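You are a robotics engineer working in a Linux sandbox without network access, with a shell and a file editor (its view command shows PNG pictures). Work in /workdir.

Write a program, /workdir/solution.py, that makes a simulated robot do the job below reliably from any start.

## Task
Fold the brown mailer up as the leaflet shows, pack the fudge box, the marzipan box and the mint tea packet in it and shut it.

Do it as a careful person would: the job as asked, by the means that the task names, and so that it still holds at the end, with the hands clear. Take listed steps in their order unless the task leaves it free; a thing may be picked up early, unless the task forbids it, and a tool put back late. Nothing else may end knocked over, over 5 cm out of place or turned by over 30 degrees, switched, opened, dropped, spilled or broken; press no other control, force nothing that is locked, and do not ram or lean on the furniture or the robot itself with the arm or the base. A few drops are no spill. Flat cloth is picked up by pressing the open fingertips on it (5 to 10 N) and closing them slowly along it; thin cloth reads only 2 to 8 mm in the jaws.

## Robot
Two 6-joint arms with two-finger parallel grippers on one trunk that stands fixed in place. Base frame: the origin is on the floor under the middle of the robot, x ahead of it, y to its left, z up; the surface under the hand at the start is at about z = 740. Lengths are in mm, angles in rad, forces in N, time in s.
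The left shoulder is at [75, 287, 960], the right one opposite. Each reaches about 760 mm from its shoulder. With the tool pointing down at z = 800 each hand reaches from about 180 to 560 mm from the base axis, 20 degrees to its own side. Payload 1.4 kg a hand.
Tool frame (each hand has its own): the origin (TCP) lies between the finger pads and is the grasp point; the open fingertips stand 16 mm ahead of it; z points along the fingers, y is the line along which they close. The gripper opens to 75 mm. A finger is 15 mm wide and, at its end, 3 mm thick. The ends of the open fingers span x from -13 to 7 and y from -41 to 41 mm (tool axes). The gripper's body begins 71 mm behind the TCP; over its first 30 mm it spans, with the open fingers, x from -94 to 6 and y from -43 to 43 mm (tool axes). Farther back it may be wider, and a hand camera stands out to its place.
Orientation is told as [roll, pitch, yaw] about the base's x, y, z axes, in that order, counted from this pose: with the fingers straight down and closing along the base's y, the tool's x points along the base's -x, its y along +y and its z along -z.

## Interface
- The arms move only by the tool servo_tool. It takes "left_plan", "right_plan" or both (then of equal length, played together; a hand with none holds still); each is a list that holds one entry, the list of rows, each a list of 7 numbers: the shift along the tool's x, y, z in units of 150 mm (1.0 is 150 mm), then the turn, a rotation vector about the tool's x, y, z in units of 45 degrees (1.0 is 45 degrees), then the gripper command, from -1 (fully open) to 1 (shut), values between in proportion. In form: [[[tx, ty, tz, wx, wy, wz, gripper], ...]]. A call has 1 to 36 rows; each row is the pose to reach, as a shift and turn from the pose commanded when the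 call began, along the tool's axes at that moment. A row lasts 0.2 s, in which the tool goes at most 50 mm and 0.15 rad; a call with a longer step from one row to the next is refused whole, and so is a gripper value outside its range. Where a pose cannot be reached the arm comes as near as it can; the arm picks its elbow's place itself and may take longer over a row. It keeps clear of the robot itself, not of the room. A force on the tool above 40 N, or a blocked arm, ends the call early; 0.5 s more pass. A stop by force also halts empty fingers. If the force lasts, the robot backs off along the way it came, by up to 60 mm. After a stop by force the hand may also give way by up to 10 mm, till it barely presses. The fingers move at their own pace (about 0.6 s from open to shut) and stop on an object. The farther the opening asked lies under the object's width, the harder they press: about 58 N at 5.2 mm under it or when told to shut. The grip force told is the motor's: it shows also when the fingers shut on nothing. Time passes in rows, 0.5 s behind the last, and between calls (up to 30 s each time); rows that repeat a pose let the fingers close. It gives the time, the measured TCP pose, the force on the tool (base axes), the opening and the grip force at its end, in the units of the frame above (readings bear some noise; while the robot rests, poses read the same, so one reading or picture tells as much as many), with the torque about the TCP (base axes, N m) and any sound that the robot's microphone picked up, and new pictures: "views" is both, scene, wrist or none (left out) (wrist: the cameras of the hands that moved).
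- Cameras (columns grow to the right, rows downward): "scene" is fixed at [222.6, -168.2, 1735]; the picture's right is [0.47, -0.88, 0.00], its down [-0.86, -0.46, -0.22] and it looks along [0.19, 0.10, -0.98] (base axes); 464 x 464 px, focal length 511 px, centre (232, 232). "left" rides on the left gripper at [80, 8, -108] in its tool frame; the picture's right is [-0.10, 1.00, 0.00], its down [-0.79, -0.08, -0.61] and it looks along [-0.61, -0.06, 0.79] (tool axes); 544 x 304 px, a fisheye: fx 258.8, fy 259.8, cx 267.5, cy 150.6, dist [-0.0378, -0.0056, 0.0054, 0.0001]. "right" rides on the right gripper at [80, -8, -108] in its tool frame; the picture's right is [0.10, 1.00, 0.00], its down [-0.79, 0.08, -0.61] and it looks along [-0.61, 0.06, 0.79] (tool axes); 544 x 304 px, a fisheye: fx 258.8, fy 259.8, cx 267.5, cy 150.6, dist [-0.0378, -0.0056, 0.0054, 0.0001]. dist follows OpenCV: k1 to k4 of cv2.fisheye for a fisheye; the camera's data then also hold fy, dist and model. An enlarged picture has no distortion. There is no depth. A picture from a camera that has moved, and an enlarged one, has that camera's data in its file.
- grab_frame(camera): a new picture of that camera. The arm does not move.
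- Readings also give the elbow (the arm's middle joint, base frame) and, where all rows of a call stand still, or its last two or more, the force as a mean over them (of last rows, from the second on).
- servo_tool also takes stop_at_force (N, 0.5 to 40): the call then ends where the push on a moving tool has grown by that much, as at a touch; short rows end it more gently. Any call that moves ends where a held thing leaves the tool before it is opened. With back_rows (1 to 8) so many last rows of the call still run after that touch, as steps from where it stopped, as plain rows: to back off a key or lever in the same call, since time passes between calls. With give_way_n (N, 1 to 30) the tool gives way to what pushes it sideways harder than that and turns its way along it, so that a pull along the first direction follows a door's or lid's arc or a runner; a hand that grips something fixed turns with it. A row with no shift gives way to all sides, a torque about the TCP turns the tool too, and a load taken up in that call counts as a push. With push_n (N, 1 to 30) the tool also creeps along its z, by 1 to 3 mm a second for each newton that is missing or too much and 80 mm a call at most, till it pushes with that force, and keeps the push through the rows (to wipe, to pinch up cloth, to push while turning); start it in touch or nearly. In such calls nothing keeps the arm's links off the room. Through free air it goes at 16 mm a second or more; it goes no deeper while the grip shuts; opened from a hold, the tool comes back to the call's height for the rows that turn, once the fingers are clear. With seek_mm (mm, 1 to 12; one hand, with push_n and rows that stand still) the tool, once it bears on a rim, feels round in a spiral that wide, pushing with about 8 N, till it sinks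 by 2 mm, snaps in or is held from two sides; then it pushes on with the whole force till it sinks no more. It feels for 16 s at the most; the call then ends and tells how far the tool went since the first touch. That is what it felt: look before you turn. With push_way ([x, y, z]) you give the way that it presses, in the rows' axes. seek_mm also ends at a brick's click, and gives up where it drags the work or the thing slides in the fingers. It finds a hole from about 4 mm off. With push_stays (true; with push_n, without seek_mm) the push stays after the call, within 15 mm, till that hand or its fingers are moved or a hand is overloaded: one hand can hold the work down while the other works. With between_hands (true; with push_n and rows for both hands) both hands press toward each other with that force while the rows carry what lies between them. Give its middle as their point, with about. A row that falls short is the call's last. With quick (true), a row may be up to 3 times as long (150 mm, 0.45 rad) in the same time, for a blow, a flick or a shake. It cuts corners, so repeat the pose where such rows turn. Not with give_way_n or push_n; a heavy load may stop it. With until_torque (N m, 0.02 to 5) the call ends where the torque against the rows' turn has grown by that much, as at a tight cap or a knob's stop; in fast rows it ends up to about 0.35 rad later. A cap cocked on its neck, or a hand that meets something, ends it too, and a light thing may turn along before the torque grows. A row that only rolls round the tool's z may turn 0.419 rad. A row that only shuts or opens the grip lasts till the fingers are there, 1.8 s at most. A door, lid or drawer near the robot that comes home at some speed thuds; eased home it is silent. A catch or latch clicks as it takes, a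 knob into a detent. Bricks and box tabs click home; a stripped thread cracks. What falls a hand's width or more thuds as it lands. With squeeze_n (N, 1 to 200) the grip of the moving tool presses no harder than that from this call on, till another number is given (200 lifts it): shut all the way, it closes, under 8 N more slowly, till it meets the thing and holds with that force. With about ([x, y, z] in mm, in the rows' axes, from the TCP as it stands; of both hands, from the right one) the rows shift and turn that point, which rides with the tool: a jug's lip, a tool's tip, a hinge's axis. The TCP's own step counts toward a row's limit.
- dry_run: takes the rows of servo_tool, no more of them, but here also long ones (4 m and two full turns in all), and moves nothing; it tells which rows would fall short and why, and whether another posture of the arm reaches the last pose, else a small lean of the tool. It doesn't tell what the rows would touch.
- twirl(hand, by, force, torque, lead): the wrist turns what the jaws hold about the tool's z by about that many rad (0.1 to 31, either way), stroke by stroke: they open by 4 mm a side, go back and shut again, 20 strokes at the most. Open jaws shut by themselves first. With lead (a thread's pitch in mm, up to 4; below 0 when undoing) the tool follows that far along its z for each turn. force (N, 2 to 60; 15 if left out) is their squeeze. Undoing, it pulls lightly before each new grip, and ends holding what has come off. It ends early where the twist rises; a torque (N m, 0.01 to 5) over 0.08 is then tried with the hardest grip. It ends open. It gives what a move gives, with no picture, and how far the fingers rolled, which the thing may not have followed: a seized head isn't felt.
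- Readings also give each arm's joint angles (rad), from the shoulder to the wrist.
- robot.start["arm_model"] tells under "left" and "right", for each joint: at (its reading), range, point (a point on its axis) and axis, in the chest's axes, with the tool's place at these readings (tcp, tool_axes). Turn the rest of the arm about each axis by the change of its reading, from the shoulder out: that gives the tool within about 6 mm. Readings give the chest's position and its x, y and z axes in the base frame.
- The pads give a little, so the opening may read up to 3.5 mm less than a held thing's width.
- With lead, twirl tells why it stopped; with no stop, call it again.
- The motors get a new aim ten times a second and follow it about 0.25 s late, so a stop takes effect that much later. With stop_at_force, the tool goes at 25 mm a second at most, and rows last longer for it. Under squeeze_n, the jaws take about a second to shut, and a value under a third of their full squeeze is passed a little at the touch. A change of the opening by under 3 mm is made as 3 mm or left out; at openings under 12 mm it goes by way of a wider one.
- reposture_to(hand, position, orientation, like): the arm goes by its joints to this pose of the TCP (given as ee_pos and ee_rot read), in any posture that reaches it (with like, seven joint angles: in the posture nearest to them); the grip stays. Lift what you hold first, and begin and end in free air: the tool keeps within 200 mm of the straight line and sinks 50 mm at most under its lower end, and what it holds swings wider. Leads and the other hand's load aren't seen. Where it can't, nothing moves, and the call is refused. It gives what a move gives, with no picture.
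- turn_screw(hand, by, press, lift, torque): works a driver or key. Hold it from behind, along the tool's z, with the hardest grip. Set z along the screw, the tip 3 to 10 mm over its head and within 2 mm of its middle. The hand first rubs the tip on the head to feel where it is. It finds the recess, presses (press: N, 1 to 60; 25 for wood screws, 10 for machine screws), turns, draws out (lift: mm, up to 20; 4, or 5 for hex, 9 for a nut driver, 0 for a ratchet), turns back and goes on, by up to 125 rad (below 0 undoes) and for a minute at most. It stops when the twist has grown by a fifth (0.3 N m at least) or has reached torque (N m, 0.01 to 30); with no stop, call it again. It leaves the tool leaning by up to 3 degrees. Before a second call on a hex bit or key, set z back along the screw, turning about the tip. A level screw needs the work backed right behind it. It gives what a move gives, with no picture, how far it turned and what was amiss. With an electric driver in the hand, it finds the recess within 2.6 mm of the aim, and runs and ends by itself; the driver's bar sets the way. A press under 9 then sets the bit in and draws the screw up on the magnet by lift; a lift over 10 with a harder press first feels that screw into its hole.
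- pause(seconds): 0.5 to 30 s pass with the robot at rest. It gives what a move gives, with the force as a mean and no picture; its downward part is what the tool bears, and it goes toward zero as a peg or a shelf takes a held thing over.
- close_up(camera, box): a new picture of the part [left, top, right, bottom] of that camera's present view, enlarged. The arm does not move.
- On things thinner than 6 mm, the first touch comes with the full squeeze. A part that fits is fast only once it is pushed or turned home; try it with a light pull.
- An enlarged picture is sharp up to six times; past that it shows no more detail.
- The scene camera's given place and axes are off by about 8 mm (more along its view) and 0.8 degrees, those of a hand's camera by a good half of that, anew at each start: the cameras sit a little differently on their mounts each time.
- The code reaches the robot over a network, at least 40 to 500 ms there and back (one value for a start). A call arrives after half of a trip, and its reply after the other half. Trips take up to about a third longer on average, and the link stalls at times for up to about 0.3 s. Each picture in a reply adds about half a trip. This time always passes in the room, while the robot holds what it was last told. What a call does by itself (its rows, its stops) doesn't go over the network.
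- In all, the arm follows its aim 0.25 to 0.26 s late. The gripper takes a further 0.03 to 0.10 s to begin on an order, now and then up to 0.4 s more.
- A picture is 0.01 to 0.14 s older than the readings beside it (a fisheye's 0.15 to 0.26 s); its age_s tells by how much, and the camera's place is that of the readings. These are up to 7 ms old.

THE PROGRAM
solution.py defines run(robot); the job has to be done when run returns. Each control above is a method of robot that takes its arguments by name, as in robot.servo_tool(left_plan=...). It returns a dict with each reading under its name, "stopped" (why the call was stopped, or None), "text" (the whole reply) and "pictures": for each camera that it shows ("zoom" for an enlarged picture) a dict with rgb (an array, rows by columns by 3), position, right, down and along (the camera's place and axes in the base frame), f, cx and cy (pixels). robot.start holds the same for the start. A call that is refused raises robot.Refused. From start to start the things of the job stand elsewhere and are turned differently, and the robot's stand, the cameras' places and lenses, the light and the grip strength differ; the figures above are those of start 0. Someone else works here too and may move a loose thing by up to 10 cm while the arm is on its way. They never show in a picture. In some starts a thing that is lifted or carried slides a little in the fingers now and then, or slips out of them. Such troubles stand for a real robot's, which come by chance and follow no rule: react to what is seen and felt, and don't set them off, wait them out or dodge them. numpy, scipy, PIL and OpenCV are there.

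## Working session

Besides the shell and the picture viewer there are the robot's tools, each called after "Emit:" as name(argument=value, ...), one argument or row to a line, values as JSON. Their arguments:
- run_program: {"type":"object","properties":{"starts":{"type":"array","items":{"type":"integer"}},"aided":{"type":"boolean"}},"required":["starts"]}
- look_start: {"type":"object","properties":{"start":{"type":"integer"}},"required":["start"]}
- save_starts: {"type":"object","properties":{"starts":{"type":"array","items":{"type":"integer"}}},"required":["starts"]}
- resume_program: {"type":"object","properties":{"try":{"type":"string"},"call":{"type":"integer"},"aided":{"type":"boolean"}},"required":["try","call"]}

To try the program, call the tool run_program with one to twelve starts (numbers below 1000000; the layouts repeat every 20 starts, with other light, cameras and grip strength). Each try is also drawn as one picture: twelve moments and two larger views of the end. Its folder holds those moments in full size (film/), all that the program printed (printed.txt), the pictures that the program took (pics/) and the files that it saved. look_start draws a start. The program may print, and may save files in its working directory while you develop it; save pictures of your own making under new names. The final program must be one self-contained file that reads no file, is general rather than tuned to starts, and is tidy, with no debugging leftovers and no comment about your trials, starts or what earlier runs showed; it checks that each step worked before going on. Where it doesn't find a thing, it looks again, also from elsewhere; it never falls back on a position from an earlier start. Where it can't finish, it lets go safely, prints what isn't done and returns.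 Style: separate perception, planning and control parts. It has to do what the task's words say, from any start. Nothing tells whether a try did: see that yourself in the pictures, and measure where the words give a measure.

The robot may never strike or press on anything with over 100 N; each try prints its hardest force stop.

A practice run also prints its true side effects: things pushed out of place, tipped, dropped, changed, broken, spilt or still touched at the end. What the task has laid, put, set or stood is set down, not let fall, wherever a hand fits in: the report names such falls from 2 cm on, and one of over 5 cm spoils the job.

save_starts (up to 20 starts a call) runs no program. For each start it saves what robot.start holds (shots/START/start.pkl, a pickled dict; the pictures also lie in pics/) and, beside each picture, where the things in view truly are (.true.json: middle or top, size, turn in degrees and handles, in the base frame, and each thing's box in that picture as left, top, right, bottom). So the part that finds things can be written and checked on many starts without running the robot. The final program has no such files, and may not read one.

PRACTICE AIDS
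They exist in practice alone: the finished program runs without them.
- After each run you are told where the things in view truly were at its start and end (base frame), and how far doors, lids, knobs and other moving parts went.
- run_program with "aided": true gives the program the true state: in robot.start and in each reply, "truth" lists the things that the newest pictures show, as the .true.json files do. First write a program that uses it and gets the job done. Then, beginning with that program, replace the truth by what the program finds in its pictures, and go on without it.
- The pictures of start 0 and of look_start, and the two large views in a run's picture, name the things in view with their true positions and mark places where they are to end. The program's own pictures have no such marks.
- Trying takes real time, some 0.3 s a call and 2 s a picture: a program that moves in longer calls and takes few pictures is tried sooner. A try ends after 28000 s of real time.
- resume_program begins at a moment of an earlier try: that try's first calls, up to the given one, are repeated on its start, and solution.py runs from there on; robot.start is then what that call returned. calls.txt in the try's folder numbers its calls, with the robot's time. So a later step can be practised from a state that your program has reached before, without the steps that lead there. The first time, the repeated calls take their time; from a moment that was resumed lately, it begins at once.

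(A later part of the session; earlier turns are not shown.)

```bash
cd /workdir && cat src/f_plan.py
```

```text
# ---------------------------------------------------------------- planning: keys
# Keys are planned in the mailer's axes for the left hand and the left side. The right hand gets their mirror image.

OPEN = 75.0
WORK_X, FLAT_X, OVERFOLD_X, WORK_Y = 365.0, (325.0, 345.0), 300.0, (-60.0, 120.0)
MIRROR = np.diag([1.0, -1.0, 1.0, 1.0])
BACK_EAR, FRONT_EAR = "left back ear", "left front ear"
TRAY = {"back": 90}


class Key:
    """A pose of the tool, its opening, and the force and moment (N m) that it is to exert there."""

    def __init__(self, t, width, force=(0, 0, 0), at=None, moment=(0, 0, 0)):
        self.t, self.width = t, width
        self.force, self.moment = vec(*force), vec(*moment)
        self.at = apply(t, TIP) if at is None else vec(*at)

    def moved(self, motion):
        matrix = motion[:3, :3]
        return Key(motion @ self.t, self.width, matrix @ self.force, apply(motion, self.at), matrix @ self.moment)

    def off(self, u=0, v=0, z=0, back=0, width=None):
        """The key without its load, shifted, drawn back along the fingers, or with another opening."""
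        return Key(shift(u, v, z) @ self.t @ shift(0, 0, -back), self.width if width is None else width)

    def on_side(self, side):
        if side == "left":
            return self
        flip = vec(1, -1, 1)
        return Key(MIRROR @ self.t @ MIRROR, self.width, flip * self.force, flip * self.at, -flip * self.moment)


def attitude(yaw, near, out):
    """Fingers down and turned by yaw; then the hand leans towards the robot and to the left."""
    up = unit(vec(-np.tan(np.radians(near)), np.tan(np.radians(out)), 1))
    axis = np.cross(UP, up)
    return rotation(axis / np.sinc(np.arccos(up[2]) / np.pi)) @ rotation(UP * np.radians(yaw)) @ FINGERS_DOWN


def leaning(near, out):
    """Fingers that close along v, leaning towards the robot and then rolled to the left."""
    return rotation(-X * np.radians(out)) @ rotation(-Y * np.radians(near)) @ FINGERS_DOWN


def key_at(point, matrix, width, tool_point=TIP, force=(0, 0, 0)):
    """The key that puts a point of the tool at a point and exerts a force there."""
    return Key(pose(matrix, vec(*point) - matrix @ tool_point), width, force, point)


def low_corner(matrix, y):
    """The lower corner of a fingertip."""
    return vec(6 if matrix[2, 0] < 0 else -7, y, 16)


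def spot(name, angles, u, v, z=0):
    return apply(folded(name, angles), (u, v, z))


def carried(grip, name, angles):
    """For a tool pose that grips a panel at some angles: the tool's pose as a function of the angles."""
    relative = inverse(folded(name, angles)) @ grip
    return lambda new_angles: folded(name, new_angles) @ relative


# ---------------------------------------------------------------- planning: looking

def lookout(yaw, near, out, place):
    return Key(pose(attitude(yaw, near, out), place), OPEN)


REST = lookout(-10, 0, 15, (-40, 215, 190))
OTHER_LOOKOUTS = [lookout(-90, 0, 24, (0, 185, 230)), lookout(-20, 15, 15, (10, 215, 260))]
CALIBRATION_LOOKOUTS = [lookout(10, 32, 10, (80, 130, 130)), lookout(-60, 20, 40, (30, 130, 110)),
                        lookout(-90, 0, 12, (10, 130, 150)), lookout(25, 5, 35, (-30, 170, 110)), REST]
LID_LOOKOUT = lookout(-90, 0, 42, (-30, 145, 95))
TRAY_LOOKOUT = lookout(0, 12, 0, (-35, 8, 140))
ITEM_LOOKOUTS = [lookout(0, 12, 0, (60, 260, 190)), lookout(0, 30, 0, (140, 190, 170)),
                 lookout(0, -14, 0, (-90, 290, 170)), lookout(30, 15, 0, (60, 330, 190))]


# ---------------------------------------------------------------- planning: the flat blank

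def slide_key(z, press=0):
    """Shut fingertips over the flat side wall."""
    return key_at((40, 118, CARD + z), FINGERS_DOWN, 0, force=-press * UP)


def drag_keys(start, end, press):
    """A fingertip that presses on the blank drags it from one pose to another; it overshoots, as friction holds it back."""
    way = (end[:3, 3] - start[:3, 3]) / max(distance(start, end), 10)
    return [Key(t, 0, press * (way / 2 - UP)) for t in (start, shift(9 * way) @ end)]


def press_key(place, z, press=0):
    """Both open fingertips on the blank, to pin it."""
    return key_at((*place, CARD + z), attitude(-90, 0, 28), 60, (6, 0, 16), -press * UP)


def ear_key(angle, yaw, lean, depth, push, lift):
    """The outer finger's pad against the edge or the underside of the back ear."""
    frame, matrix = folded(BACK_EAR, {BACK_EAR: angle}), attitude(yaw, 10, lean)
    along, normal = frame[:3, 1], frame[:3, 2]
    tip = apply(frame, (86, 144, 0)) + depth * (matrix[:, 2] if matrix[:, 2] @ normal < 0 else -along)
    return key_at(tip, matrix, 40, low_corner(matrix, 20), lift * normal - push * along)


def ear_lift():
    """The pad rubs the flat ear's edge up off the table."""
    return [ear_key(*row) for row in ((0, 12, 9, 0, 11, 0), (4, 12, 9, 0, 11, 0.5), (8, 12, 9, 0, 11, 1),
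                                      (12, 11, 10, 0, 11, 1), (16, 10, 12, 0, 11, 1), (20, 9, 15, 0, 11, 1.5),
                                      (25, 7, 20, 0, 10, 1.5), (30, 5, 25, 0, 9, 2), (37, 3, 30, 0, 8, 2.5),
                                      (45, 0, 33, 0, 7, 3), (52, 0, 33, 0, 6, 3))]


def ear_sweep(angle, top):
    """The finger gets under the raised ear and sweeps it far over, since it springs back."""
    depth = min((54 * sin(angle) - 3) / cos(30), 20)
    rows = [(37, 32, depth, 4, 1.5), (50, 33, depth, 3, 2), (62, 30, 14, 1, 2), (75, 26, 15, 0, 2), (90, 22, 16, 0, 2.5),
            (110, 18, 16, 0, 3), (130, 15, 16, 0, 3), (top, 15, 16, 0, 3.5)]
    rows = [(angle, 30, depth, 0, 0), (angle + 5, 30, depth, 3, 0.5)] + [row for row in rows if row[0] > angle + 10]
    return [ear_key(a, 0, *rest) for a, *rest in rows]


# ---------------------------------------------------------------- planning: front and back walls

EAR_PAD = vec(-4, 0, 5)


def ear_grip(angles, u, spin):
    """The jaws round the raised back ear, the handle for the back wall; the hand is upright at a wall angle of spin."""
    t = tool_pose(vec(u, EAR_V + 42, CARD / 2), vec(-sin(spin), -cos(spin), 0), -UP, EAR_PAD)
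    return Key(folded(BACK_EAR, angles) @ t, 30)


def sprung_back(angle):
    """Where a crease comes to rest after it has been held at an angle."""
    return 0.63 * (angle - 12)


def back_wall_key(grip, wall, press, pull, limit=90):
    """The hand that holds the ear at an angle of the back wall; past a limit the ear turns in the pads."""
    place = apply(grip({"back": wall, BACK_EAR: 89}), EAR_PAD)
    matrix = grip({"back": min(wall, limit), BACK_EAR: 89})[:3, :3]
    return Key(pose(matrix, place - matrix @ EAR_PAD), 0, (-pull, 0, -press), place)


def raising_key(grip, wall):
    """The pads' torque alone is too weak for the crease: the hand helps by a pull at first and by a press later."""
    return back_wall_key(grip, wall, np.interp(wall, (15, 35, 50, 75), (0, 3, 7, 11)), np.interp(wall, (15, 30, 48, 75), (4, 7, 7, 2)))


def lid_down_key(wall, gap=0):
    """Shut fingertips on the lid's inside: they lay it on the table, which tips the base up."""
    return key_at(spot("back", {"back": wall}, 160, 40, CARD + gap), attitude(0, 22, 0), 0)


def front_grip(tilt, wall, width, v=35, depth=32, spin=20):
    """The jaws round the front wall."""
    t = tool_pose(vec(-BASE_U - depth, v, CARD / 2), vec(cos(spin), -sin(spin), 0), UP)
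    return Key(folded("front", {"base": tilt, "front": wall}) @ t, width)


def tipped_front_grip(tilt, wall):
    """The hand comes steeper than the front wall stands, so as to stay clear of the trunk."""
    key = front_grip(tilt, wall, 60)
    return key.moved(turn(Y, np.clip(max(100 - tilt, 56) - tilt - wall, 0, 32), key.at))


def front_wall_key(tilt, wall, moment, press=None):
    """The hand folds the front wall, and bears down on the crease so that the base stays on its back edge."""
    press = moment * 1000 / (2 * BASE_U) if press is None else press
    return Key(front_grip(tilt, wall, 0).t, 0, -press * UP, spot("base", {"base": tilt}, -BASE_U, 35), moment * Y)


def front_ear_sweep(angle, top):
    """Shut fingertips push the front ear round, far past the right angle."""
    hinge, keys = vec(-61, EAR_V, 30), []
    for a in [angle - 24] + [a for a in (0, 25, 50, 75, 100, 115, 128) if angle - 5 < a < top - 8] + [top]:
        along, normal = vec(sin(a), cos(a), 0), vec(cos(a), -sin(a), 0)
        tip = hinge + along * 46 - normal * np.interp(a, (0, 25, 100, 146), (11, 16, 8, 6)) + UP * np.interp(a, (0, 90), (-3, 2))
        keys.append(key_at(tip, attitude(-90, 0, np.interp(a, (25, 120), (20, 42))), 0, force=normal * max(a, 0) / 38))
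    return keys


# ---------------------------------------------------------------- planning: rolling a side wall

def roll_key(v, z, out, width, near, push, u):
    return key_at((u, v, z), leaning(near, out), width, (0, width / 2, 16), -push * Y)


def straddle_key(z, out, width, near, u):
    """The outer finger props the outer wall while the inner finger folds the inner wall down."""
    matrix, outer = leaning(near, out), vec(u, 96, z)
    inner = outer - matrix[:, 1] * width
    lever = (inner - (0, 88, 66))[1:]
    fold = np.degrees(np.arctan2(-lever[0], lever[1])) % 360
    folding = (280 + 1.2 * fold) / max(np.hypot(*lever), 20) * vec(0, -cos(fold), -sin(fold))
    at = outer if out > 3 else vec(u, 96, 62)
    propping = max(0, (480 - np.cross(inner - (0, BASE_V, 0), folding)[0]) / at[2] + 1.5)
    return Key(key_at(outer, matrix, width, (0, width / 2, 16)).t, width, folding - propping * Y, at,
               np.cross(inner - at, folding) / 1000)


def roll_sweep():
    """From under the side's edge to the outer wall standing upright between the fingers."""
    return [roll_key(*row) for row in ((212, 22, 50, 0, 8, 0, 30), (196, 48, 48, 0, 12, 1, 30), (182, 62, 48, 15, 20, 2, 25),
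                                       (160, 62, 48, 46, 28, 3, 15), (135, 56, 48, 60, 32, 4, 10),
                                       (114, 52, 48, 60, 34, 5, 8))]


def roll_over():
    return [straddle_key(*row) for row in ((48, 48, 58, 36, 8), (50, 35, 46, 38, 10), (52, 18, 35, 41, 12),
                                           (48, 6, 29, 44, 22), (38, 0, 25, 48, 32), (28, 0, 23, 49, 40))]


def clamp_key(width=0, push=0, press=0):
    """The jaws round the rolled wall; the palm can press its top strip down."""
    return Key(roll_key(90, 28, 0, 0, 48, 0, 34).t, width, (0, -push, -press), (-35, 90, 67))


class Holder:
    """The hand that holds the mailer down with a force at a point, and with a moment that keeps the back wall up."""

    def __init__(self, t, at, press, moment):
        self.t, self.at, self.press, self.moment = t, at, press, moment

    def key(self, tilt=0, push=0, prop=0):
        """It can tilt the mailer about its own side, which lifts the other side, or brace it against the other hand."""
        return Key(turn(X, -tilt, (0, BASE_V, 0)) @ self.t, 0, (0, -push, -self.press), self.at, (prop, -self.moment, 0))


# ---------------------------------------------------------------- planning: the items

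CARRY_Z, GATE_U, GATE_V = 30.0, -25.0, 205.0
PACKING_PITCH, FETCHING_PITCHES = 18.0, (18.0, 6.0, -6.0, -18.0, 36.0)
SLOTS = {"fudge box": 47.0, "mint tea packet": -48.0, "marzipan box": 0.0}
TRAY_RIM = Shape(np.eye(4), [0 if name in ("base", "lid", "flap") or "wing" in name else 90 for name in NAMES]).rim[::2]


def hand_beside(box, place):
    return "left" if place[1, 3] > box[1, 3] else "right"


def item_grip(pitch):
    """The tool's pose on an item, whose origin is the middle of its underside."""
    return tool_pose(vec(-np.clip(pitch, -18, 18), 0, 7), vec(sin(pitch), 0, -cos(pitch)), Y, (0, 0, 12))


class Carriage:
    """A grip on an item and the item's poses on its way, judged by the arm's reach and the hand's clearance."""

    def __init__(self, arm, pitch, route, obstacles):
        self.grip, self.route = item_grip(pitch), route
        tools = [blend(a, b, part) @ self.grip for a, b in zip(route[1:], route[2:]) for part in np.linspace(0, 1, 6)]
        room = min(arm.room(t) for t in [route[0] @ self.grip] + tools[::2] + tools[-1:])
        gap = min(hand_gap(t, obstacles) for t in tools + [shift(z * UP) @ tools[0] for z in (-CARRY_Z, 50, 100)])
        self.feasible = room > -0.1 and gap > 10
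        self.merit = (self.feasible + min(room, 0.05) + min(gap, 22) / 200 - abs(pitch - PACKING_PITCH) / 1000
                      - abs(yaw_of(inverse(route[0]) @ route[-1])) / 5000)


def best_carriage(arm, place, goal, obstacles, pitches=(PACKING_PITCH,)):
    """The best way to take an item by either end and bring it, low over the table, to above a goal."""
    carriages = []
    for start in (place, place @ turn(UP, 180)):
        lifted, high = (shift(CARRY_Z * UP) @ t for t in (start, goal))
        (x, y, z), (goal_x, goal_y, _) = lifted[:3, 3], high[:3, 3]
        vias = [pose(t[:3, :3], position) for t, position in
                ((high, (x, y, z)), (lifted, (goal_x, goal_y, z)), (lifted, (x, goal_y, z)), (high, (x, goal_y, z)))]
        carriages += [Carriage(arm, pitch, [start, lifted, via, high], obstacles)
                      for via in [blend(lifted, high, 0.5)] + vias for pitch in pitches]
    return max(carriages, key=lambda carriage: carriage.merit)


def packing_carriage(arms, place, tray):
    """The hand on an item's side, and how it brings the item to the gate beside the tray."""
    hand = hand_beside(tray, place)
    return hand, best_carriage(arms[hand], place, tray @ shift(GATE_U, SIDE[hand] * GATE_V, 0), apply(tray, TRAY_RIM))


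def handier_y(arms, place, tray):
    """The nearest place across the table for the tray at which an item can be packed; None if there is none."""
    ys = sorted(range(-90, 151, 30), key=lambda y: abs(y - tray[1, 3]))
    return next((y for y in ys if packing_carriage(arms, place, on_table(WORK_X, y, 0))[1].feasible), None)


def free_slot(name, spans):
    """Where across the tray an item goes, given the spans of those in it, and how high the floor is there."""
    def room(v):
        return min([max(low - v, v - high) - ITEMS[name][1] / 2 for low, high in spans] + [8])

    v = max(np.arange(-50.0, 51), key=lambda v: room(v) - abs(v - SLOTS[name]) / 200)
    return (v, 0.0) if room(v) > 0 else (0.0, ITEMS[name][2])


def footprint(name, place, margin=0.0):
    half = ITEMS[name][:2] / 2 + np.asarray(margin)
    return apply(place, [(a * half[0], b * half[1], 0) for a, b in ((1, 1), (-1, 1), (-1, -1), (1, -1))])


def overlapping(a, b):
    return cv2.intersectConvexConvex(*(cv2.convexHull(np.float32(p)[:, :2].copy()) for p in (a, b)))[0] > 0


def work_areas(box, goal):
    """What the blank sweeps on its way to a goal and in its later shifts, and where the fingers work beside it."""
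    flat = [np.c_[panel.outline, 0 * panel.outline[:, 0]] for panel in PANELS.values()]
    areas = [np.vstack([apply(blend(box, goal, part), corners) for part in (0, 0.5, 1)]) for corners in flat]
    x, y, _ = goal[:3, 3]
    for x_range, v in (((x + 70, x + 120), 185), ((OVERFOLD_X - 55, WORK_X + 60), 226), ((WORK_X + 15, WORK_X + 45), 245)):
        areas.append(np.array([(along, y + s * v) for along in x_range for s in (1, -1)]))
    return areas


def in_the_way(name, place, areas):
    return any(overlapping(footprint(name, place, 8), area) for area in areas)


def free_spots(name, items, ground, box, areas):
    """Places on an item's side of the mailer with room for it and the fingers, outside some areas; the nearest first."""
    here = items[name]
    others = [footprint(other, place, 12) for other, place in items.items() if other != name]
    side = np.sign(apply(inverse(box), here[:3, 3])[1])
    spots = [box @ shift(u, side * v, 0) for u in range(10, 236, 25) for v in range(210, 290, 15)]
    spots = [spot for spot in spots if not in_the_way(name, spot, areas)
             and not any(overlapping(footprint(name, spot, 12), other) for other in others)
             and ground.share_free(footprint(name, spot, (4, 22))) > 0.97]
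    return sorted(spots, key=lambda spot: distance(spot, here) + 2 * abs(apply(inverse(box), spot[:3, 3])[1]))


def work_place(box, items, ground):
    """Where the flat blank is worked: near the middle of the free table, with few items to be moved out of the way."""
    def trouble(goal):
        areas = work_areas(box, goal)
        hindering = [name for name, place in items.items() if in_the_way(name, place, areas)]
        return abs(goal[1, 3] - middle) + sum(25 if free_spots(name, items, ground, goal, areas) else 200 for name in hindering)

    x, middle = np.clip(box[0, 3], *FLAT_X), ground.middle(box[1, 3])
    return min((on_table(x, np.clip(middle + aside, *WORK_Y), 0) for aside in range(-40, 41, 10)), key=trouble)


# ---------------------------------------------------------------- planning: flap, wings and lid

def flap_grip(lid, flap, width=0, moment=0, push=0):
    """The jaws round the tuck flap."""
    angles = {**TRAY, "lid": lid, "flap": flap}
    t = folded("flap", angles) @ tool_pose(vec(FLAP_U + 26, 45, CARD / 2), vec(-cos(45), -sin(45), 0), -UP)
    return Key(t, width, -folded("lid", angles)[:3, 2] * push, spot("lid", angles, FLAP_U, 45, CARD / 2), -moment * Y)


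def wing_key(lid, wing, width, push=0, reach=40, gap=0):
    """The front finger's tip on the outside of the wing; the rear finger props the lid."""
    frame, matrix = folded("left wing", {**TRAY, "lid": lid, "left wing": wing}), attitude(90, 0, 58)
    corner = low_corner(matrix, -np.sign(matrix[0, 1]) * width / 2)
    return key_at(apply(frame, (180, WING_V + reach, -gap)), matrix, width, corner, frame[:3, 2] * push)


def wing_sweep(lid, angle):
    rows = ((28, 52, 3, 41), (52, 54, 3, 40), (80, 54, 4, 36), (100, 52, 5, 37), (118, 46, 5), (135, 36, 4), (150, 26, 2),
            (160, 13))
    return [wing_key(lid, angle, 54, gap=gap) for gap in (25, 5)] + [wing_key(lid, *row) for row in rows if row[0] > angle + 5]


FLAP_REACH, LID_REACH = 33.0, 73.0


def corner_hand(near):
    return rotation(-Y * np.radians(near)) @ attitude(-90, 0, 35)


def tuck_key(lid, flap, gap=0):
    """The front finger presses on the flap near its crease and so draws the lid down; the rear one is close behind the lid."""
    reach, near = np.interp(lid, (10, 46), (18, 28)), np.interp(lid, (10, 46), (-14, 0))
    front = spot("flap", {**TRAY, "lid": lid, "flap": flap}, FLAP_U + reach, 8, -gap)
    return key_at(front, corner_hand(near), 54, (6, -27, 16), vec(-1, 0, -3) * (gap == 0))


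def pinch_key(lid, flap, push, press):
    """The fingertips pinch the corner of flap and lid: the opening sets the flap's bend, the height sets the lid's."""
    angles = {**TRAY, "lid": lid, "flap": flap}
    front, rear = spot("flap", angles, FLAP_U + FLAP_REACH, 8), spot("lid", angles, LID_U + LID_REACH, 8)
    span = rear - front
    matrix = corner_hand(np.degrees(np.arctan2(span[2], span[0])))
    return key_at((front + rear) / 2, matrix, np.linalg.norm(span), (6, 0, 16), (push, 0, -press))


def backstop_key(gap, push=0):
    """Shut fingertips behind the back wall."""
    matrix = attitude(-32, -14, 55)
    return key_at((BASE_U + CARD / 2 + gap, -6, 48), matrix, 0, (6, 0, 16), -push * X)


def lid_key(lid, press, near=-4, width=OPEN, push=0):
    """The rear finger's tip on the lid."""
    point = spot("lid", {**TRAY, "lid": lid}, LID_U + LID_REACH, 8)
    return key_at(point, corner_hand(near), width, (6, width / 2, 16), (push, 0, -press))
```

```bash
cd /workdir && cat src/g_control.py src/h_job.py; cat dev/exp.py; cat sm lg
```

```text
# ---------------------------------------------------------------- control: the arms

SAG = vec(0, 0, 2)


class Control:
    """Turns key poses into rows for the servo tool and keeps the latest readings."""

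    def __init__(self, robot):
        self.robot, self.reading, self.clicks = robot, robot.start, 0
        self.arms = {hand: Arm(robot.start, hand) for hand in SIDE}
        self.errors = {hand: ArmError(arm, hand) for hand, arm in self.arms.items()}
        self.aim = {hand: self.measured(hand) for hand in SIDE}
        self.opening = {hand: self.width(hand) for hand in SIDE}

    def measured(self, hand):
        matrix = Rotation.from_euler("xyz", self.reading[hand + "_ee_rot"]).as_matrix() @ FINGERS_DOWN
        return pose(matrix, self.reading[hand + "_ee_pos"])

    def tool(self, hand):
        """Where the tool truly is."""
        return self.errors[hand].true_pose(self.measured(hand))

    def width(self, hand):
        return self.reading[hand + "_width"]

    def force(self, hand):
        return vec(*self.reading[hand + "_wrist_force"])

    def resync(self, hand):
        """In free air the hand rests near its command: what lies beyond the joints' friction is a lost count."""
        here, aim = self.measured(hand), self.aim[hand]
        off = here[:3, 3] + SAG - aim[:3, 3]
        twist = rotvec_of(here @ inverse(aim))
        self.aim[hand] = pose(rotation(twist - np.clip(twist, -0.012, 0.012)) @ aim[:3, :3],
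                              aim[:3, 3] + off - np.clip(off, -1.5, 1.5))

    def between(self, stations, step):
        """Rows that lead from the present aim through the stations, none longer than a step."""
        rows = {hand: [(self.aim[hand], self.opening[hand])] for hand in stations}
        for index in range(max(len(way) for way in stations.values())):
            goals = {hand: way[min(index, len(way) - 1)] for hand, way in stations.items()}
            ways = [inverse(rows[hand][-1][0]) @ goal for hand, (goal, _) in goals.items()]
            count = int(np.ceil(max(max(np.linalg.norm(way[:3, 3]) / step, np.linalg.norm(rotvec_of(way)) / 0.13, 1)
                                    for way in ways) - 1e-6))
            for hand, (goal, width) in goals.items():
                origin = rows[hand][-1][0]
                rows[hand] += [(blend(origin, goal, (k + 1) / count), width) for k in range(count)]
        return {hand: way[1:] for hand, way in rows.items()}

    def command(self, hand, key):
        arm, error = self.arms[hand], self.errors[hand]
        return arm.eased(key.t, lambda t: arm.loaded(error.read_pose(t), key.force, key.at, key.moment))

    def rows(self, plans, step, hold):
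        """The poses and openings, row by row and all within reach, that lead each hand through its keys."""
        rows = self.between({hand: [(self.command(hand, key), key.width) for key in keys] for hand, keys in plans.items()}, step)
        rows = self.between({hand: [(self.arms[hand].eased(t, margin=REACH_MARGIN / 3), width) for t, width in way]
                             for hand, way in rows.items()}, step)
        return {hand: way + way[-1:] * hold for hand, way in rows.items()}

    def call(self, rows, **options):
        for hand, way in rows.items():
            ways = [(inverse(self.aim[hand]) @ t, width) for t, width in way]
            options[hand + "_plan"] = [[[*(t[:3, 3] / 150), *(rotvec_of(t) / (np.pi / 4)), 1 - 2 * width / OPEN]
                                        for t, width in ways]]
            if "push_n" in options:
                options["push_way"] = list(self.aim[hand][:3, :3].T @ -UP)
        self.reading = self.robot.servo_tool(**options)
        self.clicks += str(self.reading.get("heard")).count("click")
        for hand, way in rows.items():
            self.aim[hand], self.opening[hand] = way[-1]
        short = [hand for hand in rows if any(name.startswith(hand + " hand out of") for name in self.reading)]
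        for hand in SIDE if self.reading["stopped"] else short:
            self.aim[hand] = self.measured(hand)
        return not (self.reading["stopped"] or short)

    def move(self, plans, step=30.0, hold=1, views="none", free=False, through_slips=True, **options):
        """Leads the hands through their keys; tells whether they got to the end."""
        rows = self.rows(plans, step, hold)
        standing = {hand: [(self.aim[hand], self.opening[hand])] for hand in SIDE if hand not in plans}
        while any(rows.values()):
            last = all(len(way) <= 36 for way in rows.values())
            if self.call({hand: way[:36] for hand, way in rows.items()}, views=views if last else "none", **options):
                rows = {hand: way[36:] for hand, way in rows.items()}
                continue
            slip = re.search(r"row (\d+).*left the tool", self.reading["stopped"] or "")
            if not (slip and through_slips):
                return False
            rows = self.between({**standing, **{hand: way[int(slip[1]) - 1:] for hand, way in rows.items()}}, step)
        for hand in plans if free else ():
            self.resync(hand)
        return True

    def pause(self, seconds):
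        self.reading = self.robot.pause(seconds=seconds)

    def picture(self, hand):
        """The picture that came with the latest readings, or else a new one."""
        pictures = self.reading.get("pictures", {})
        return (pictures if hand in pictures else self.robot.grab_frame(camera=hand)["pictures"])[hand]


# ---------------------------------------------------------------- control: hands and eyes at the mailer

HOLDS_CARD, ROLLED_WIDTH = 1.0, 11.5


class Hindered(Exception):
    """An attempt has to be broken off; it may be made again."""


class Unfinished(Exception):
    """A step cannot be done."""


def named(side, angles):
    """Crease angles planned for the left side under their names for a side, and the other way round."""
    if side == "left":
        return dict(angles)
    return {re.sub("left|right", lambda word: OTHER[word[0]], name): angle for name, angle in angles.items()}


class Bench:
    """Moves the hands in the mailer's axes and looks at the mailer."""

    def __init__(self, robot):
        self.control = Control(robot)
        self.sight = Sight(self.control.errors)
        self.frame, self.home = on_table(WORK_X, 0, 0), None
        self.resting, self.locked = set(), set()

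    @property
    def angles(self):
        return self.sight.belief.angles

    def near_hand(self):
        return "left" if self.frame[1, 3] > 0 else "right"

    def tool(self, hand):
        """The tool's pose in the mailer's axes, as the left hand would have it."""
        t = inverse(self.frame) @ self.control.tool(hand)
        return t if hand == "left" else MIRROR @ t @ MIRROR

    def move(self, plans, **options):
        """Leads the hands through keys in the base's axes."""
        self.resting -= set(plans)
        if not self.control.move(plans, **options):
            raise Hindered(self.control.reading["stopped"] or "a pose is out of reach")

    def go_both(self, plans, **options):
        self.move({hand: [key.on_side(hand).moved(self.frame) for key in keys] for hand, keys in plans.items()}, **options)

    def go(self, hand, *keys, **options):
        self.go_both({hand: keys}, **options)

    def approach(self, hand, *keys):
        """Goes through free air to the last key and checks from there that the mailer lies as expected."""
        self.go(hand, *keys, step=40, hold=2, free=True, views="wrist")
        self.glance([hand])

    def grasp(self, hand, key, back=55):
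        """Takes the card that a key's open jaws surround, coming along the fingers."""
        self.approach(hand, key.off(back=back, z=65), key.off(back=back))
        self.go(hand, key, step=15)
        self.go(hand, key.off(width=0), hold=4, squeeze_n=200)
        self.check_hold(hand)

    def bear_down(self, hand, key):
        """Nears a pressing key from just above it and then feels for its force."""
        eased = key.moved(shift(3 * UP))
        self.go(hand, eased, step=5)
        self.go(hand, eased, hold=4, push_n=-key.force[2])

    def check_hold(self, hand):
        if self.control.width(hand) < HOLDS_CARD:
            raise Hindered(f"the {hand} hand holds no card")

    def let_go(self, hand, width=34, back=70):
        key = Key(self.tool(hand), self.control.opening[hand])
        self.go(hand, key, key.off(width=width), key.off(width=width), key.off(back=back, width=width), free=True, squeeze_n=200)

    def in_reach(self, hand, lookout):
        """A lookout in the base's axes: square to the robot and not too far out, however the mailer lies."""
        return lookout.on_side(hand).moved(on_table(*np.clip(self.frame[:2, 3], (330, -90), (370, 130)), 0))

    def rest(self, *hands, views="none"):
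        """Takes the hands up and out to where they overlook the mailer; one after the other if need be."""
        def go_out(movers):
            plans = {}
            for hand in movers:
                here = Key(self.tool(hand), self.control.opening[hand])
                lifted = here.off(v=25, z=np.clip(150 - here.t[2, 3], 0, None)).on_side(hand).moved(self.frame)
                plans[hand] = [lifted, self.in_reach(hand, REST)][hand in self.resting:]
            self.move(plans, step=45, hold=2, free=True, views=views, squeeze_n=200)
            self.resting |= set(movers)

        try:
            go_out(hands)
        except Hindered:
            for hand in sorted(hands, key=lambda hand: -self.tool(hand)[2, 3]):
                self.disentangle(hand)
                go_out([hand])

    def disentangle(self, hand):
        """Brings a hand that is stuck at the trunk or at the other arm up and upright, by whichever way is open."""
        for way in ((30, 0), (0, 40), (60, 40), (-40, 40), (0, 0)):
            here = self.control.tool(hand)
            upright = blend(here, pose(self.in_reach(hand, REST).t[:3, :3], here[:3, 3]), 0.4)
            rise = np.clip(TABLE_Z + 200 - here[2, 3], 0, 60)
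            if self.control.move({hand: [Key(shift(way[0], way[1] * SIDE[hand], rise) @ upright, self.control.opening[hand])]}):
                return

    def get_clear(self, *hands):
        """Lets go of whatever the hands touch and draws them back."""
        for hand in sorted(set(hands) - self.resting):
            self.control.resync(hand)
            try:
                self.let_go(hand, min(OPEN, self.control.width(hand) + 24))
            except Hindered:
                pass

    def shots(self, hands):
        return [self.sight.shot(hand, self.control.picture(hand), self.control.measured(hand)) for hand in hands]

    def shots_from(self, lookout):
        """Pictures of both hands from a lookout, or from as near to it as they get."""
        self.resting = set()
        self.control.move({hand: [self.in_reach(hand, lookout)] for hand in SIDE}, step=45, hold=2, free=True, views="wrist")
        return self.shots(SIDE)

    def follow_belief(self):
        box = self.sight.belief.box
        self.frame = shift(box[:3, 3]) @ turn(UP, yaw_of(box))

    def glance(self, hands, slide=3.0):
        prior = self.sight.belief.assuming(self.folded_creases(), 2, slide=slide)
        fit = self.sight.refine(self.shots(hands), prior)
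        if fit.against > 12 and fit.share < 0.45:
            raise Hindered("the mailer is not where it was")
        self.follow_belief()

    def folded_creases(self):
        return {name: angle for name, angle in self.angles.items() if abs(angle) > 5 and name not in self.locked}

    def lock(self, angles):
        self.locked |= set(angles)
        self.sight.adopt(self.sight.belief.knowing(angles))

    def survey(self, outcomes=({},), measure=(), slide=8.0):
        """Finds out which outcome came about and where the mailer is; looks from elsewhere while that is unclear."""
        self.rest(*SIDE, views="wrist")
        shots = self.shots(SIDE)
        before = self.sight.belief.assuming(self.folded_creases(), 3, slide=slide)
        priors = [before.assuming(outcome) for outcome in outcomes]
        for lookout in [None] + OTHER_LOOKOUTS:
            shots += self.shots_from(lookout) if lookout else []
            best, *rivals = self.sight.ranked(shots, priors)
            rivals = [rival for rival in rivals if any(abs(rival.angles[name] - best.angles[name]) > 8 for name in measure)]
            if (best.share > GOOD_SHARE and all(best.doubt(name) < 3.5 for name in measure)
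                    and all(rival.score < best.score - 6 for rival in rivals)):
                break
        if not self.resting:
            self.rest(*SIDE)
        if best.share < 0.55:
            raise Unfinished("the mailer cannot be made out")
        self.sight.adopt(best)
        self.follow_belief()

    def calibrate(self):
        """Finds the blank, and learns from views of it how the hands and their cameras truly lie."""
        control, sight, seen = self.control, self.sight, []

        def note():
            for hand in SIDE:
                seen.append((hand, control.picture(hand), control.measured(hand)))
                sight.learn_camera(*seen[-1], control.width(hand))
            return [sight.shot(*view) for view in seen[-2:]]

        for lookout in [None, REST] + OTHER_LOOKOUTS:
            if lookout:
                self.shots_from(lookout)
            if sight.find_blank(note()):
                break
        else:
            raise Unfinished("the blank was not found")
        self.follow_belief()
        for lookout in [REST] + CALIBRATION_LOOKOUTS:
            self.shots_from(lookout)
            note()
        self.resting = set(SIDE)
        shots = [sight.shot(*view) for view in seen]
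        sight.adopt(Belief.at_start(sight.belief.box).assuming(slide=10))
        for pair in zip(shots[::2], shots[1::2]):
            if sight.refine(pair, sight.belief).share <= GOOD_SHARE:
                sight.refine(pair, sight.belief.searched(pair))
        self.follow_belief()
        sight.map_ground(shots)
        sight.spot_items(shots, ITEMS)

import pickle,glob,traceback,time,copy
np.set_printoptions(precision=1,suppress=True,linewidth=200)
LOG=open('log.txt','w')
def log(*a): LOG.write(' '.join(map(str,a))+'\n'); LOG.flush()
def tname(n): return n.replace('brown mailer ','').replace('outer wall','outer').replace('inner wall','inner').replace('wall top','top').replace('lid wing','wing').replace('tuck flap','flap').replace(' wall','')
def abbr(n): return n.replace('left ','L').replace('right ','R').replace('front ear','fe').replace('back ear','be').replace('outer','out').replace('inner','in')
class Spy:
    """Wraps the robot: logs every call with the truth."""
    def __init__(s,robot): s.r=robot; s.start=robot.start; s.Refused=robot.Refused; s.job=None; s.ang={}; s.tbox=None; s.tilt=0; s.items={}; s.shown={}; s.n=0; s.truth(robot.start)
    def truth(s,r):
        o=[]
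        for t in r.get('truth',[]):
            if t['name']=='brown mailer':
                s.tbox=on_table(*t['centre'][:2],t['yaw']+90); s.tilt=t['tilt']; m='M%s%.0f'%(vec(*t['centre'][:2]),t['yaw']+90)+(' t%d'%t['tilt'] if t['tilt'] else '')
                if m!=s.shown.get('M'): o.append(m); s.shown['M']=m
            elif 'now' in t and 'mailer' in t['name']:
                n=tname(t['name']); s.ang[n]=t['now']
                if abs(t['now']-s.shown.get(n,0))>1.5: o.append('%s=%.0f'%(abbr(n),t['now'])); s.shown[n]=t['now']
            elif t['name'] in ITEMS: s.items[t['name']]=t
        return ' '.join(sorted(o))
    def __getattr__(s,name):
        def f(**k):
            if WATCH and name=='servo_tool' and s.job.stage in WATCH: k['views']='wrist'
            r=getattr(s.r,name)(**k); s.n+=1; j=s.job
            if name=='grab_frame': log('  grab',s.truth(r)); return r
            t='#%.1f '%r['clock']
            if name!='grab_frame':
                j.control.reading=r; Q=j.frame[:3,:3].T
                for h in SIDE:
                    if h+'_plan' in k: t+='%s%s F%s w%.0f%s '%(h[0].upper(),apply(inverse(j.frame)@j.control.tool(h),TIP).round(),(Q@j.control.force(h)).round(),r[h+'_width'],'/%.0f'%r[h+'_finger_force'] if r[h+'_finger_force']>3 and r[h+'_width']>3 else '')
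            ex={k[:26]:str(v)[:70] for k,v in r.items() if k=='heard' or 'out of' in k}
            log(t,(r['stopped'] or '').replace('the force on the tool passed its ','').replace('stopped in ','')[:60],s.truth(r),ex or ''); return r
        return f
JOINT=False; WATCH=(); FIX=False; FIRST=0; LAST=99
class Dev(Job):
    MEMORY=('packed','home','locked')
    def __init__(s,robot):
        s.spy=Spy(robot); s.spy.job=s; Job.__init__(s,s.spy); s.stage=-1; s.states=[]; s.data=[]; s.sg=0
    def move(s,plans,**k):
        for h,keys in plans.items():
            c=s.control; A=c.arms[h]
            m=min([A.room(A.loaded(c.errors[h].read_pose(q.t),q.force,q.at,q.moment)) for q in keys if np.linalg.norm(q.force)>1]+[1])
            if m<REACH_MARGIN: log('EASED',h[0],'%.2f'%m,traceback.extract_stack()[-4].name,traceback.extract_stack()[-4].lineno)
        try: return Job.move(s,plans,**k)
        finally:
            for h in plans if JOINT else ():
                c=s.control; A=c.arms[h]; key=plans[h][-1]; q=lambda t: A.solve(t)[0]; rd=c.errors[h].read_pose(key.t); cm=c.command(h,key)
                log('   want',apply(inverse(s.frame)@key.t,TIP).round(),'room %.2f'%A.room(cm),'lean %.0f/%.0f'%tuple(np.degrees(np.arcsin(t[0,2])) for t in (c.tool(h),key.t)))
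    def dump(s):
        r=s.control.reading; S=s.sight; b=S.belief
        s.states.append(dict(clock=r['clock'],pos={h:vec(*r[h+'_ee_pos']) for h in SIDE},stage=s.stage,aim=dict(s.control.aim),opening=dict(s.control.opening),frame=s.frame,resting=set(s.resting),
            belief=(b.errors,b.box,b.angles,b.covariance),ground=S.ground and S.ground.free,items=dict(S.items),casts=S.casts,mounts=S.mounts,ang=dict(s.spy.ang),extra={k:copy.deepcopy(getattr(s,k)) for k in getattr(s,'MEMORY',())}))
        pickle.dump(s.states,open('state3.pkl','wb'))
    def restore(s):
        r=s.spy.start; c=[]
        for f in sorted(glob.glob('/workdir/runs/*/state3.pkl'))[::-1][:150]:
            for st in pickle.load(open(f,'rb')): c.append((abs(st['clock']-r['clock'])*.3+sum(abs(vec(*r[h+'_ee_pos'])-st['pos'][h]).sum() for h in SIDE),-len(c),st,f))
        d,_,st,f=min(c,key=lambda x:(round(x[0],1),-x[1])); log('resume',round(d,1),f[14:28],'stage',st['stage'])
        s.control.aim=dict(st['aim']); s.control.opening=dict(st['opening']); s.frame=st['frame']; s.resting=st['resting']; S=s.sight
        S.adopt(Belief(*st['belief'])); S.items=st['items']; S.casts=st['casts']; S.mounts=st['mounts']; s.spy.ang={**st['ang'],**s.spy.ang}; s.spy.shown=dict(s.spy.ang)
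        S.ground=Ground.__new__(Ground); S.ground.free=st['ground'] if st.get('ground') is not None else np.ones((120,220),bool)
        for k,v in st['extra'].items(): setattr(s,k,v)
        return st['stage']
    def shots(s,hands):
        out=Job.shots(s,hands)
        for sh in out: s.keep(sh)
        return out
    def keep(s,sh):
        p={k:v for k,v in s.control.picture(sh.hand).items() if k!='rgb'} if sh.hand in s.control.reading.get('pictures',{}) else None
        if p: sh.raw=(sh.hand,p,cv2.imencode('.png',sh.view.rgb)[1],sh.read)
    def compare(s):
        b=s.sight.belief; T=s.spy
        if T.tbox is None: return ''
        A={**T.ang,'base':T.tilt}; o=''
        if T.tilt<3: o='d%s%.1f'%((b.box[:2,3]-T.tbox[:2,3]).round(),yaw_of(b.box)-yaw_of(T.tbox))
        return o+' '+' '.join('%s:%.0f/%.0f'%(abbr(n),b.angles[n],A[n]) for n in A if abs(b.angles[n]-A[n])>3.5 and n not in s.locked)
    def record(s,kind,shots,priors):
        s.data.append(dict(kind=kind,stage=s.stage,clock=s.control.reading['clock'],shots=[getattr(sh,'raw',None) for sh in shots],priors=[(p.errors,p.box,p.angles,p.covariance) for p in priors],ang={**s.spy.ang,'base':s.spy.tilt},tbox=s.spy.tbox,items=dict(s.spy.items)))
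    def survey(s,outcomes=({},),measure=(),*a,**k):
        n=[]; S=s.sight; ranked=Sight.ranked
        def spy(shots,priors): n[:]=[shots,priors]; return ranked(S,shots,priors)
        S.ranked=spy
        try: Job.survey(s,outcomes,measure,*a,**k)
        finally:
            if n: s.record('survey',*n)
        b=S.belief; log('SURVEY n%d sh%.2f'%(len(n[0]),b.share),' '.join('%s=%.0f~%.1f'%(abbr(m),b.angles[m],b.doubt(m)) for m in measure),s.compare())
        if FIX and s.spy.tbox is not None:
            A={**s.spy.ang,'base':s.spy.tilt if s.spy.tilt>3 else 0}; bad={m:A[m] for m in A if abs(A[m]-b.angles[m])>7}
            if bad: log('FIXED',[abbr(m) for m in bad]); S.adopt(n[1][0].assuming(A,1,slide=10).searched(n[0]).fitted(n[0])); s.follow_belief()
        s.dump()
    def glance(s,hands,*a,**k):
        S=s.sight; n=[]; h=hands[0]; pre=inverse(s.frame)@s.control.tool(h)
        def spy(shots,prior): n[:]=[shots,[prior],Sight.refine(S,shots,prior)]; return n[2]
        S.refine=spy
        try: Job.glance(s,hands,*a,**k)
        finally:
            del S.refine; s.record('glance',*n[:2]); post=inverse(s.frame)@s.control.tool(h)
            log('  glance sh%.2f/%d'%(n[2].share,n[2].support),(apply(post,TIP)-apply(pre,TIP)).round(),s.compare())
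    def calibrate(s):
        Job.calibrate(s); log('CAL',[len(s.sight.mounts[h]) for h in SIDE],s.sight.belief.share.round(2),s.compare(),list(s.sight.items),s.sight.belief.errors); s.dump()
    def fetch(s,name,h,c):
        t=s.spy.items.get(name); p=c.route[0]
        if t: log('fetch',name[:4],(p[:2,3]-t['centre'][:2]).round(),'%.0f'%wrap(yaw_of(p)-t['yaw'],180),'at',p[:2,3].round(),'yaw %.0f merit %.2f'%(yaw_of(p),c.merit),'pitch %.0f'%np.degrees(np.arcsin(c.grip[0,2])),'to',c.route[-1][:2,3].round())
        return Job.fetch(s,name,h,c)
    def is_shut(s):
        r=Job.is_shut(s); log('shut?',r,'%.1f~%.1f sh%.2f'%(s.angles['lid'],s.sight.belief.doubt('lid'),s.sight.belief.share),s.spy.ang.get('lid')); return r
    def is_packed(s,name):
        n=name in s.packed or name in s.sight.items; r=Job.is_packed(s,name); t=s.spy.items.get(name)
        if not n: log('packed?',name[:4],r and vec(*s.packed[name]),t and s.spy.tbox is not None and (apply(inverse(s.spy.tbox),t['centre']).round(),'%.0f'%wrap(t['yaw']-yaw_of(s.spy.tbox),180),t.get('tilt')))
        return r
def print(*a): log('!!',*a)
def run(robot):
    j=Dev(robot); t0=time.process_time()
    try:
        first=j.restore() if robot.start['clock']>0.5 else 0
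        main(j,first)
    except Exception: log('!!',traceback.format_exc()[-300:])
    log('END stage',j.stage,'cpu %d'%(time.process_time()-t0),'calls',j.spy.n,{abbr(k):round(v) for k,v in j.spy.ang.items()})
    pickle.dump(dict(data=j.data,casts=j.sight.casts,mounts=j.sight.mounts,start={k:v for k,v in robot.start.items() if k!='pictures'}),open('data3.pkl','wb'))
def steps(j,first,last=99):
    for i,(name,f) in enumerate(j.steps()):
        if first<=i<=last and not(i==0 and j.sight.belief): j.stage=i; log('== %d'%i,name); f()
#!/bin/bash
# compact summary: per stage number of surveys and the last result; all !! lines
for d in $(ls -d /workdir/runs/${1:-$(ls /workdir/runs | tail -1 | cut -c1-3)}*); do /workdir/lg ${d##*/} 130 s | python3 -c "
import sys,re
o=[]
for l in sys.stdin:
    l=l.rstrip()
    if l.startswith('=='): o.append('\n['+l.split()[1]+']')
    elif l.startswith('S@'):
        w=l.split(); o.append(w[0][1:]+('' if w[1]=='n2' else w[1])+('' if float(w[2][2:])>.85 else w[2])+' '+' '.join(x.split('~')[0] for x in w[3:] if '=' in x or ':' in x))
    elif l.startswith(('fetch','CAL',' ','resume','<')): continue
    elif l.startswith('END'): o.append('\n'+l[:40])
    elif l.startswith('!!'): o.append('\n  '+re.sub(r'stopped in|the force on the tool passed its|\(the read.*','',l)[:110]+'\n  ')
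    else: o.append(l[:60])
t=' '.join(o); t=re.sub(r'\n(\[\d+\])',r' \1',t); print(re.sub(' +',' ',t))
"; done
#!/bin/bash
# lg RUN [width] [s]   s = summary lines only
for d in $(ls -d /workdir/runs/${1:-$(ls /workdir/runs | tail -1 | cut -c1-3)}*); do echo "--- ${d##*/}"; python3 - $d ${2:-150} "$3" <<'Q'
import sys,re
d=sys.argv[1]; t=open(d+'/log.txt').read()
calls={}
try:
    for l in open(d+'/calls.txt'):
        w=l.split()
        if len(w)>3 and w[0].isdigit(): calls.setdefault(w[1],w[0])
except Exception: pass
t=re.sub(r' +',' ',t).replace('[ ','[').replace(' ]',']').replace('. ',' ').replace('.]',']').replace('-0 ','0 ').replace('-0]','0]')
c=''; on=True; rng=re.match(r'(\d+)-(\d+)',sys.argv[3])
for l in t.split('\n'):
    m=re.match(r'#(\d+\.\d) ',l)
    if l.startswith('== ') and rng: on=int(rng[1])<=int(l.split()[1])<=int(rng[2])
    if m:
        c=calls[min(calls,key=lambda k:abs(float(k)-float(m[1])))] if calls else m[1]
        l=c+l[m.end()-1:]
    if l.startswith('SURVEY'): l='S@'+c+l[6:]
    if sys.argv[3]=='s' and (m or l.startswith(' glance')): continue
    if l.strip() and on: print(l[:int(sys.argv[2])].rstrip())
Q
done
```

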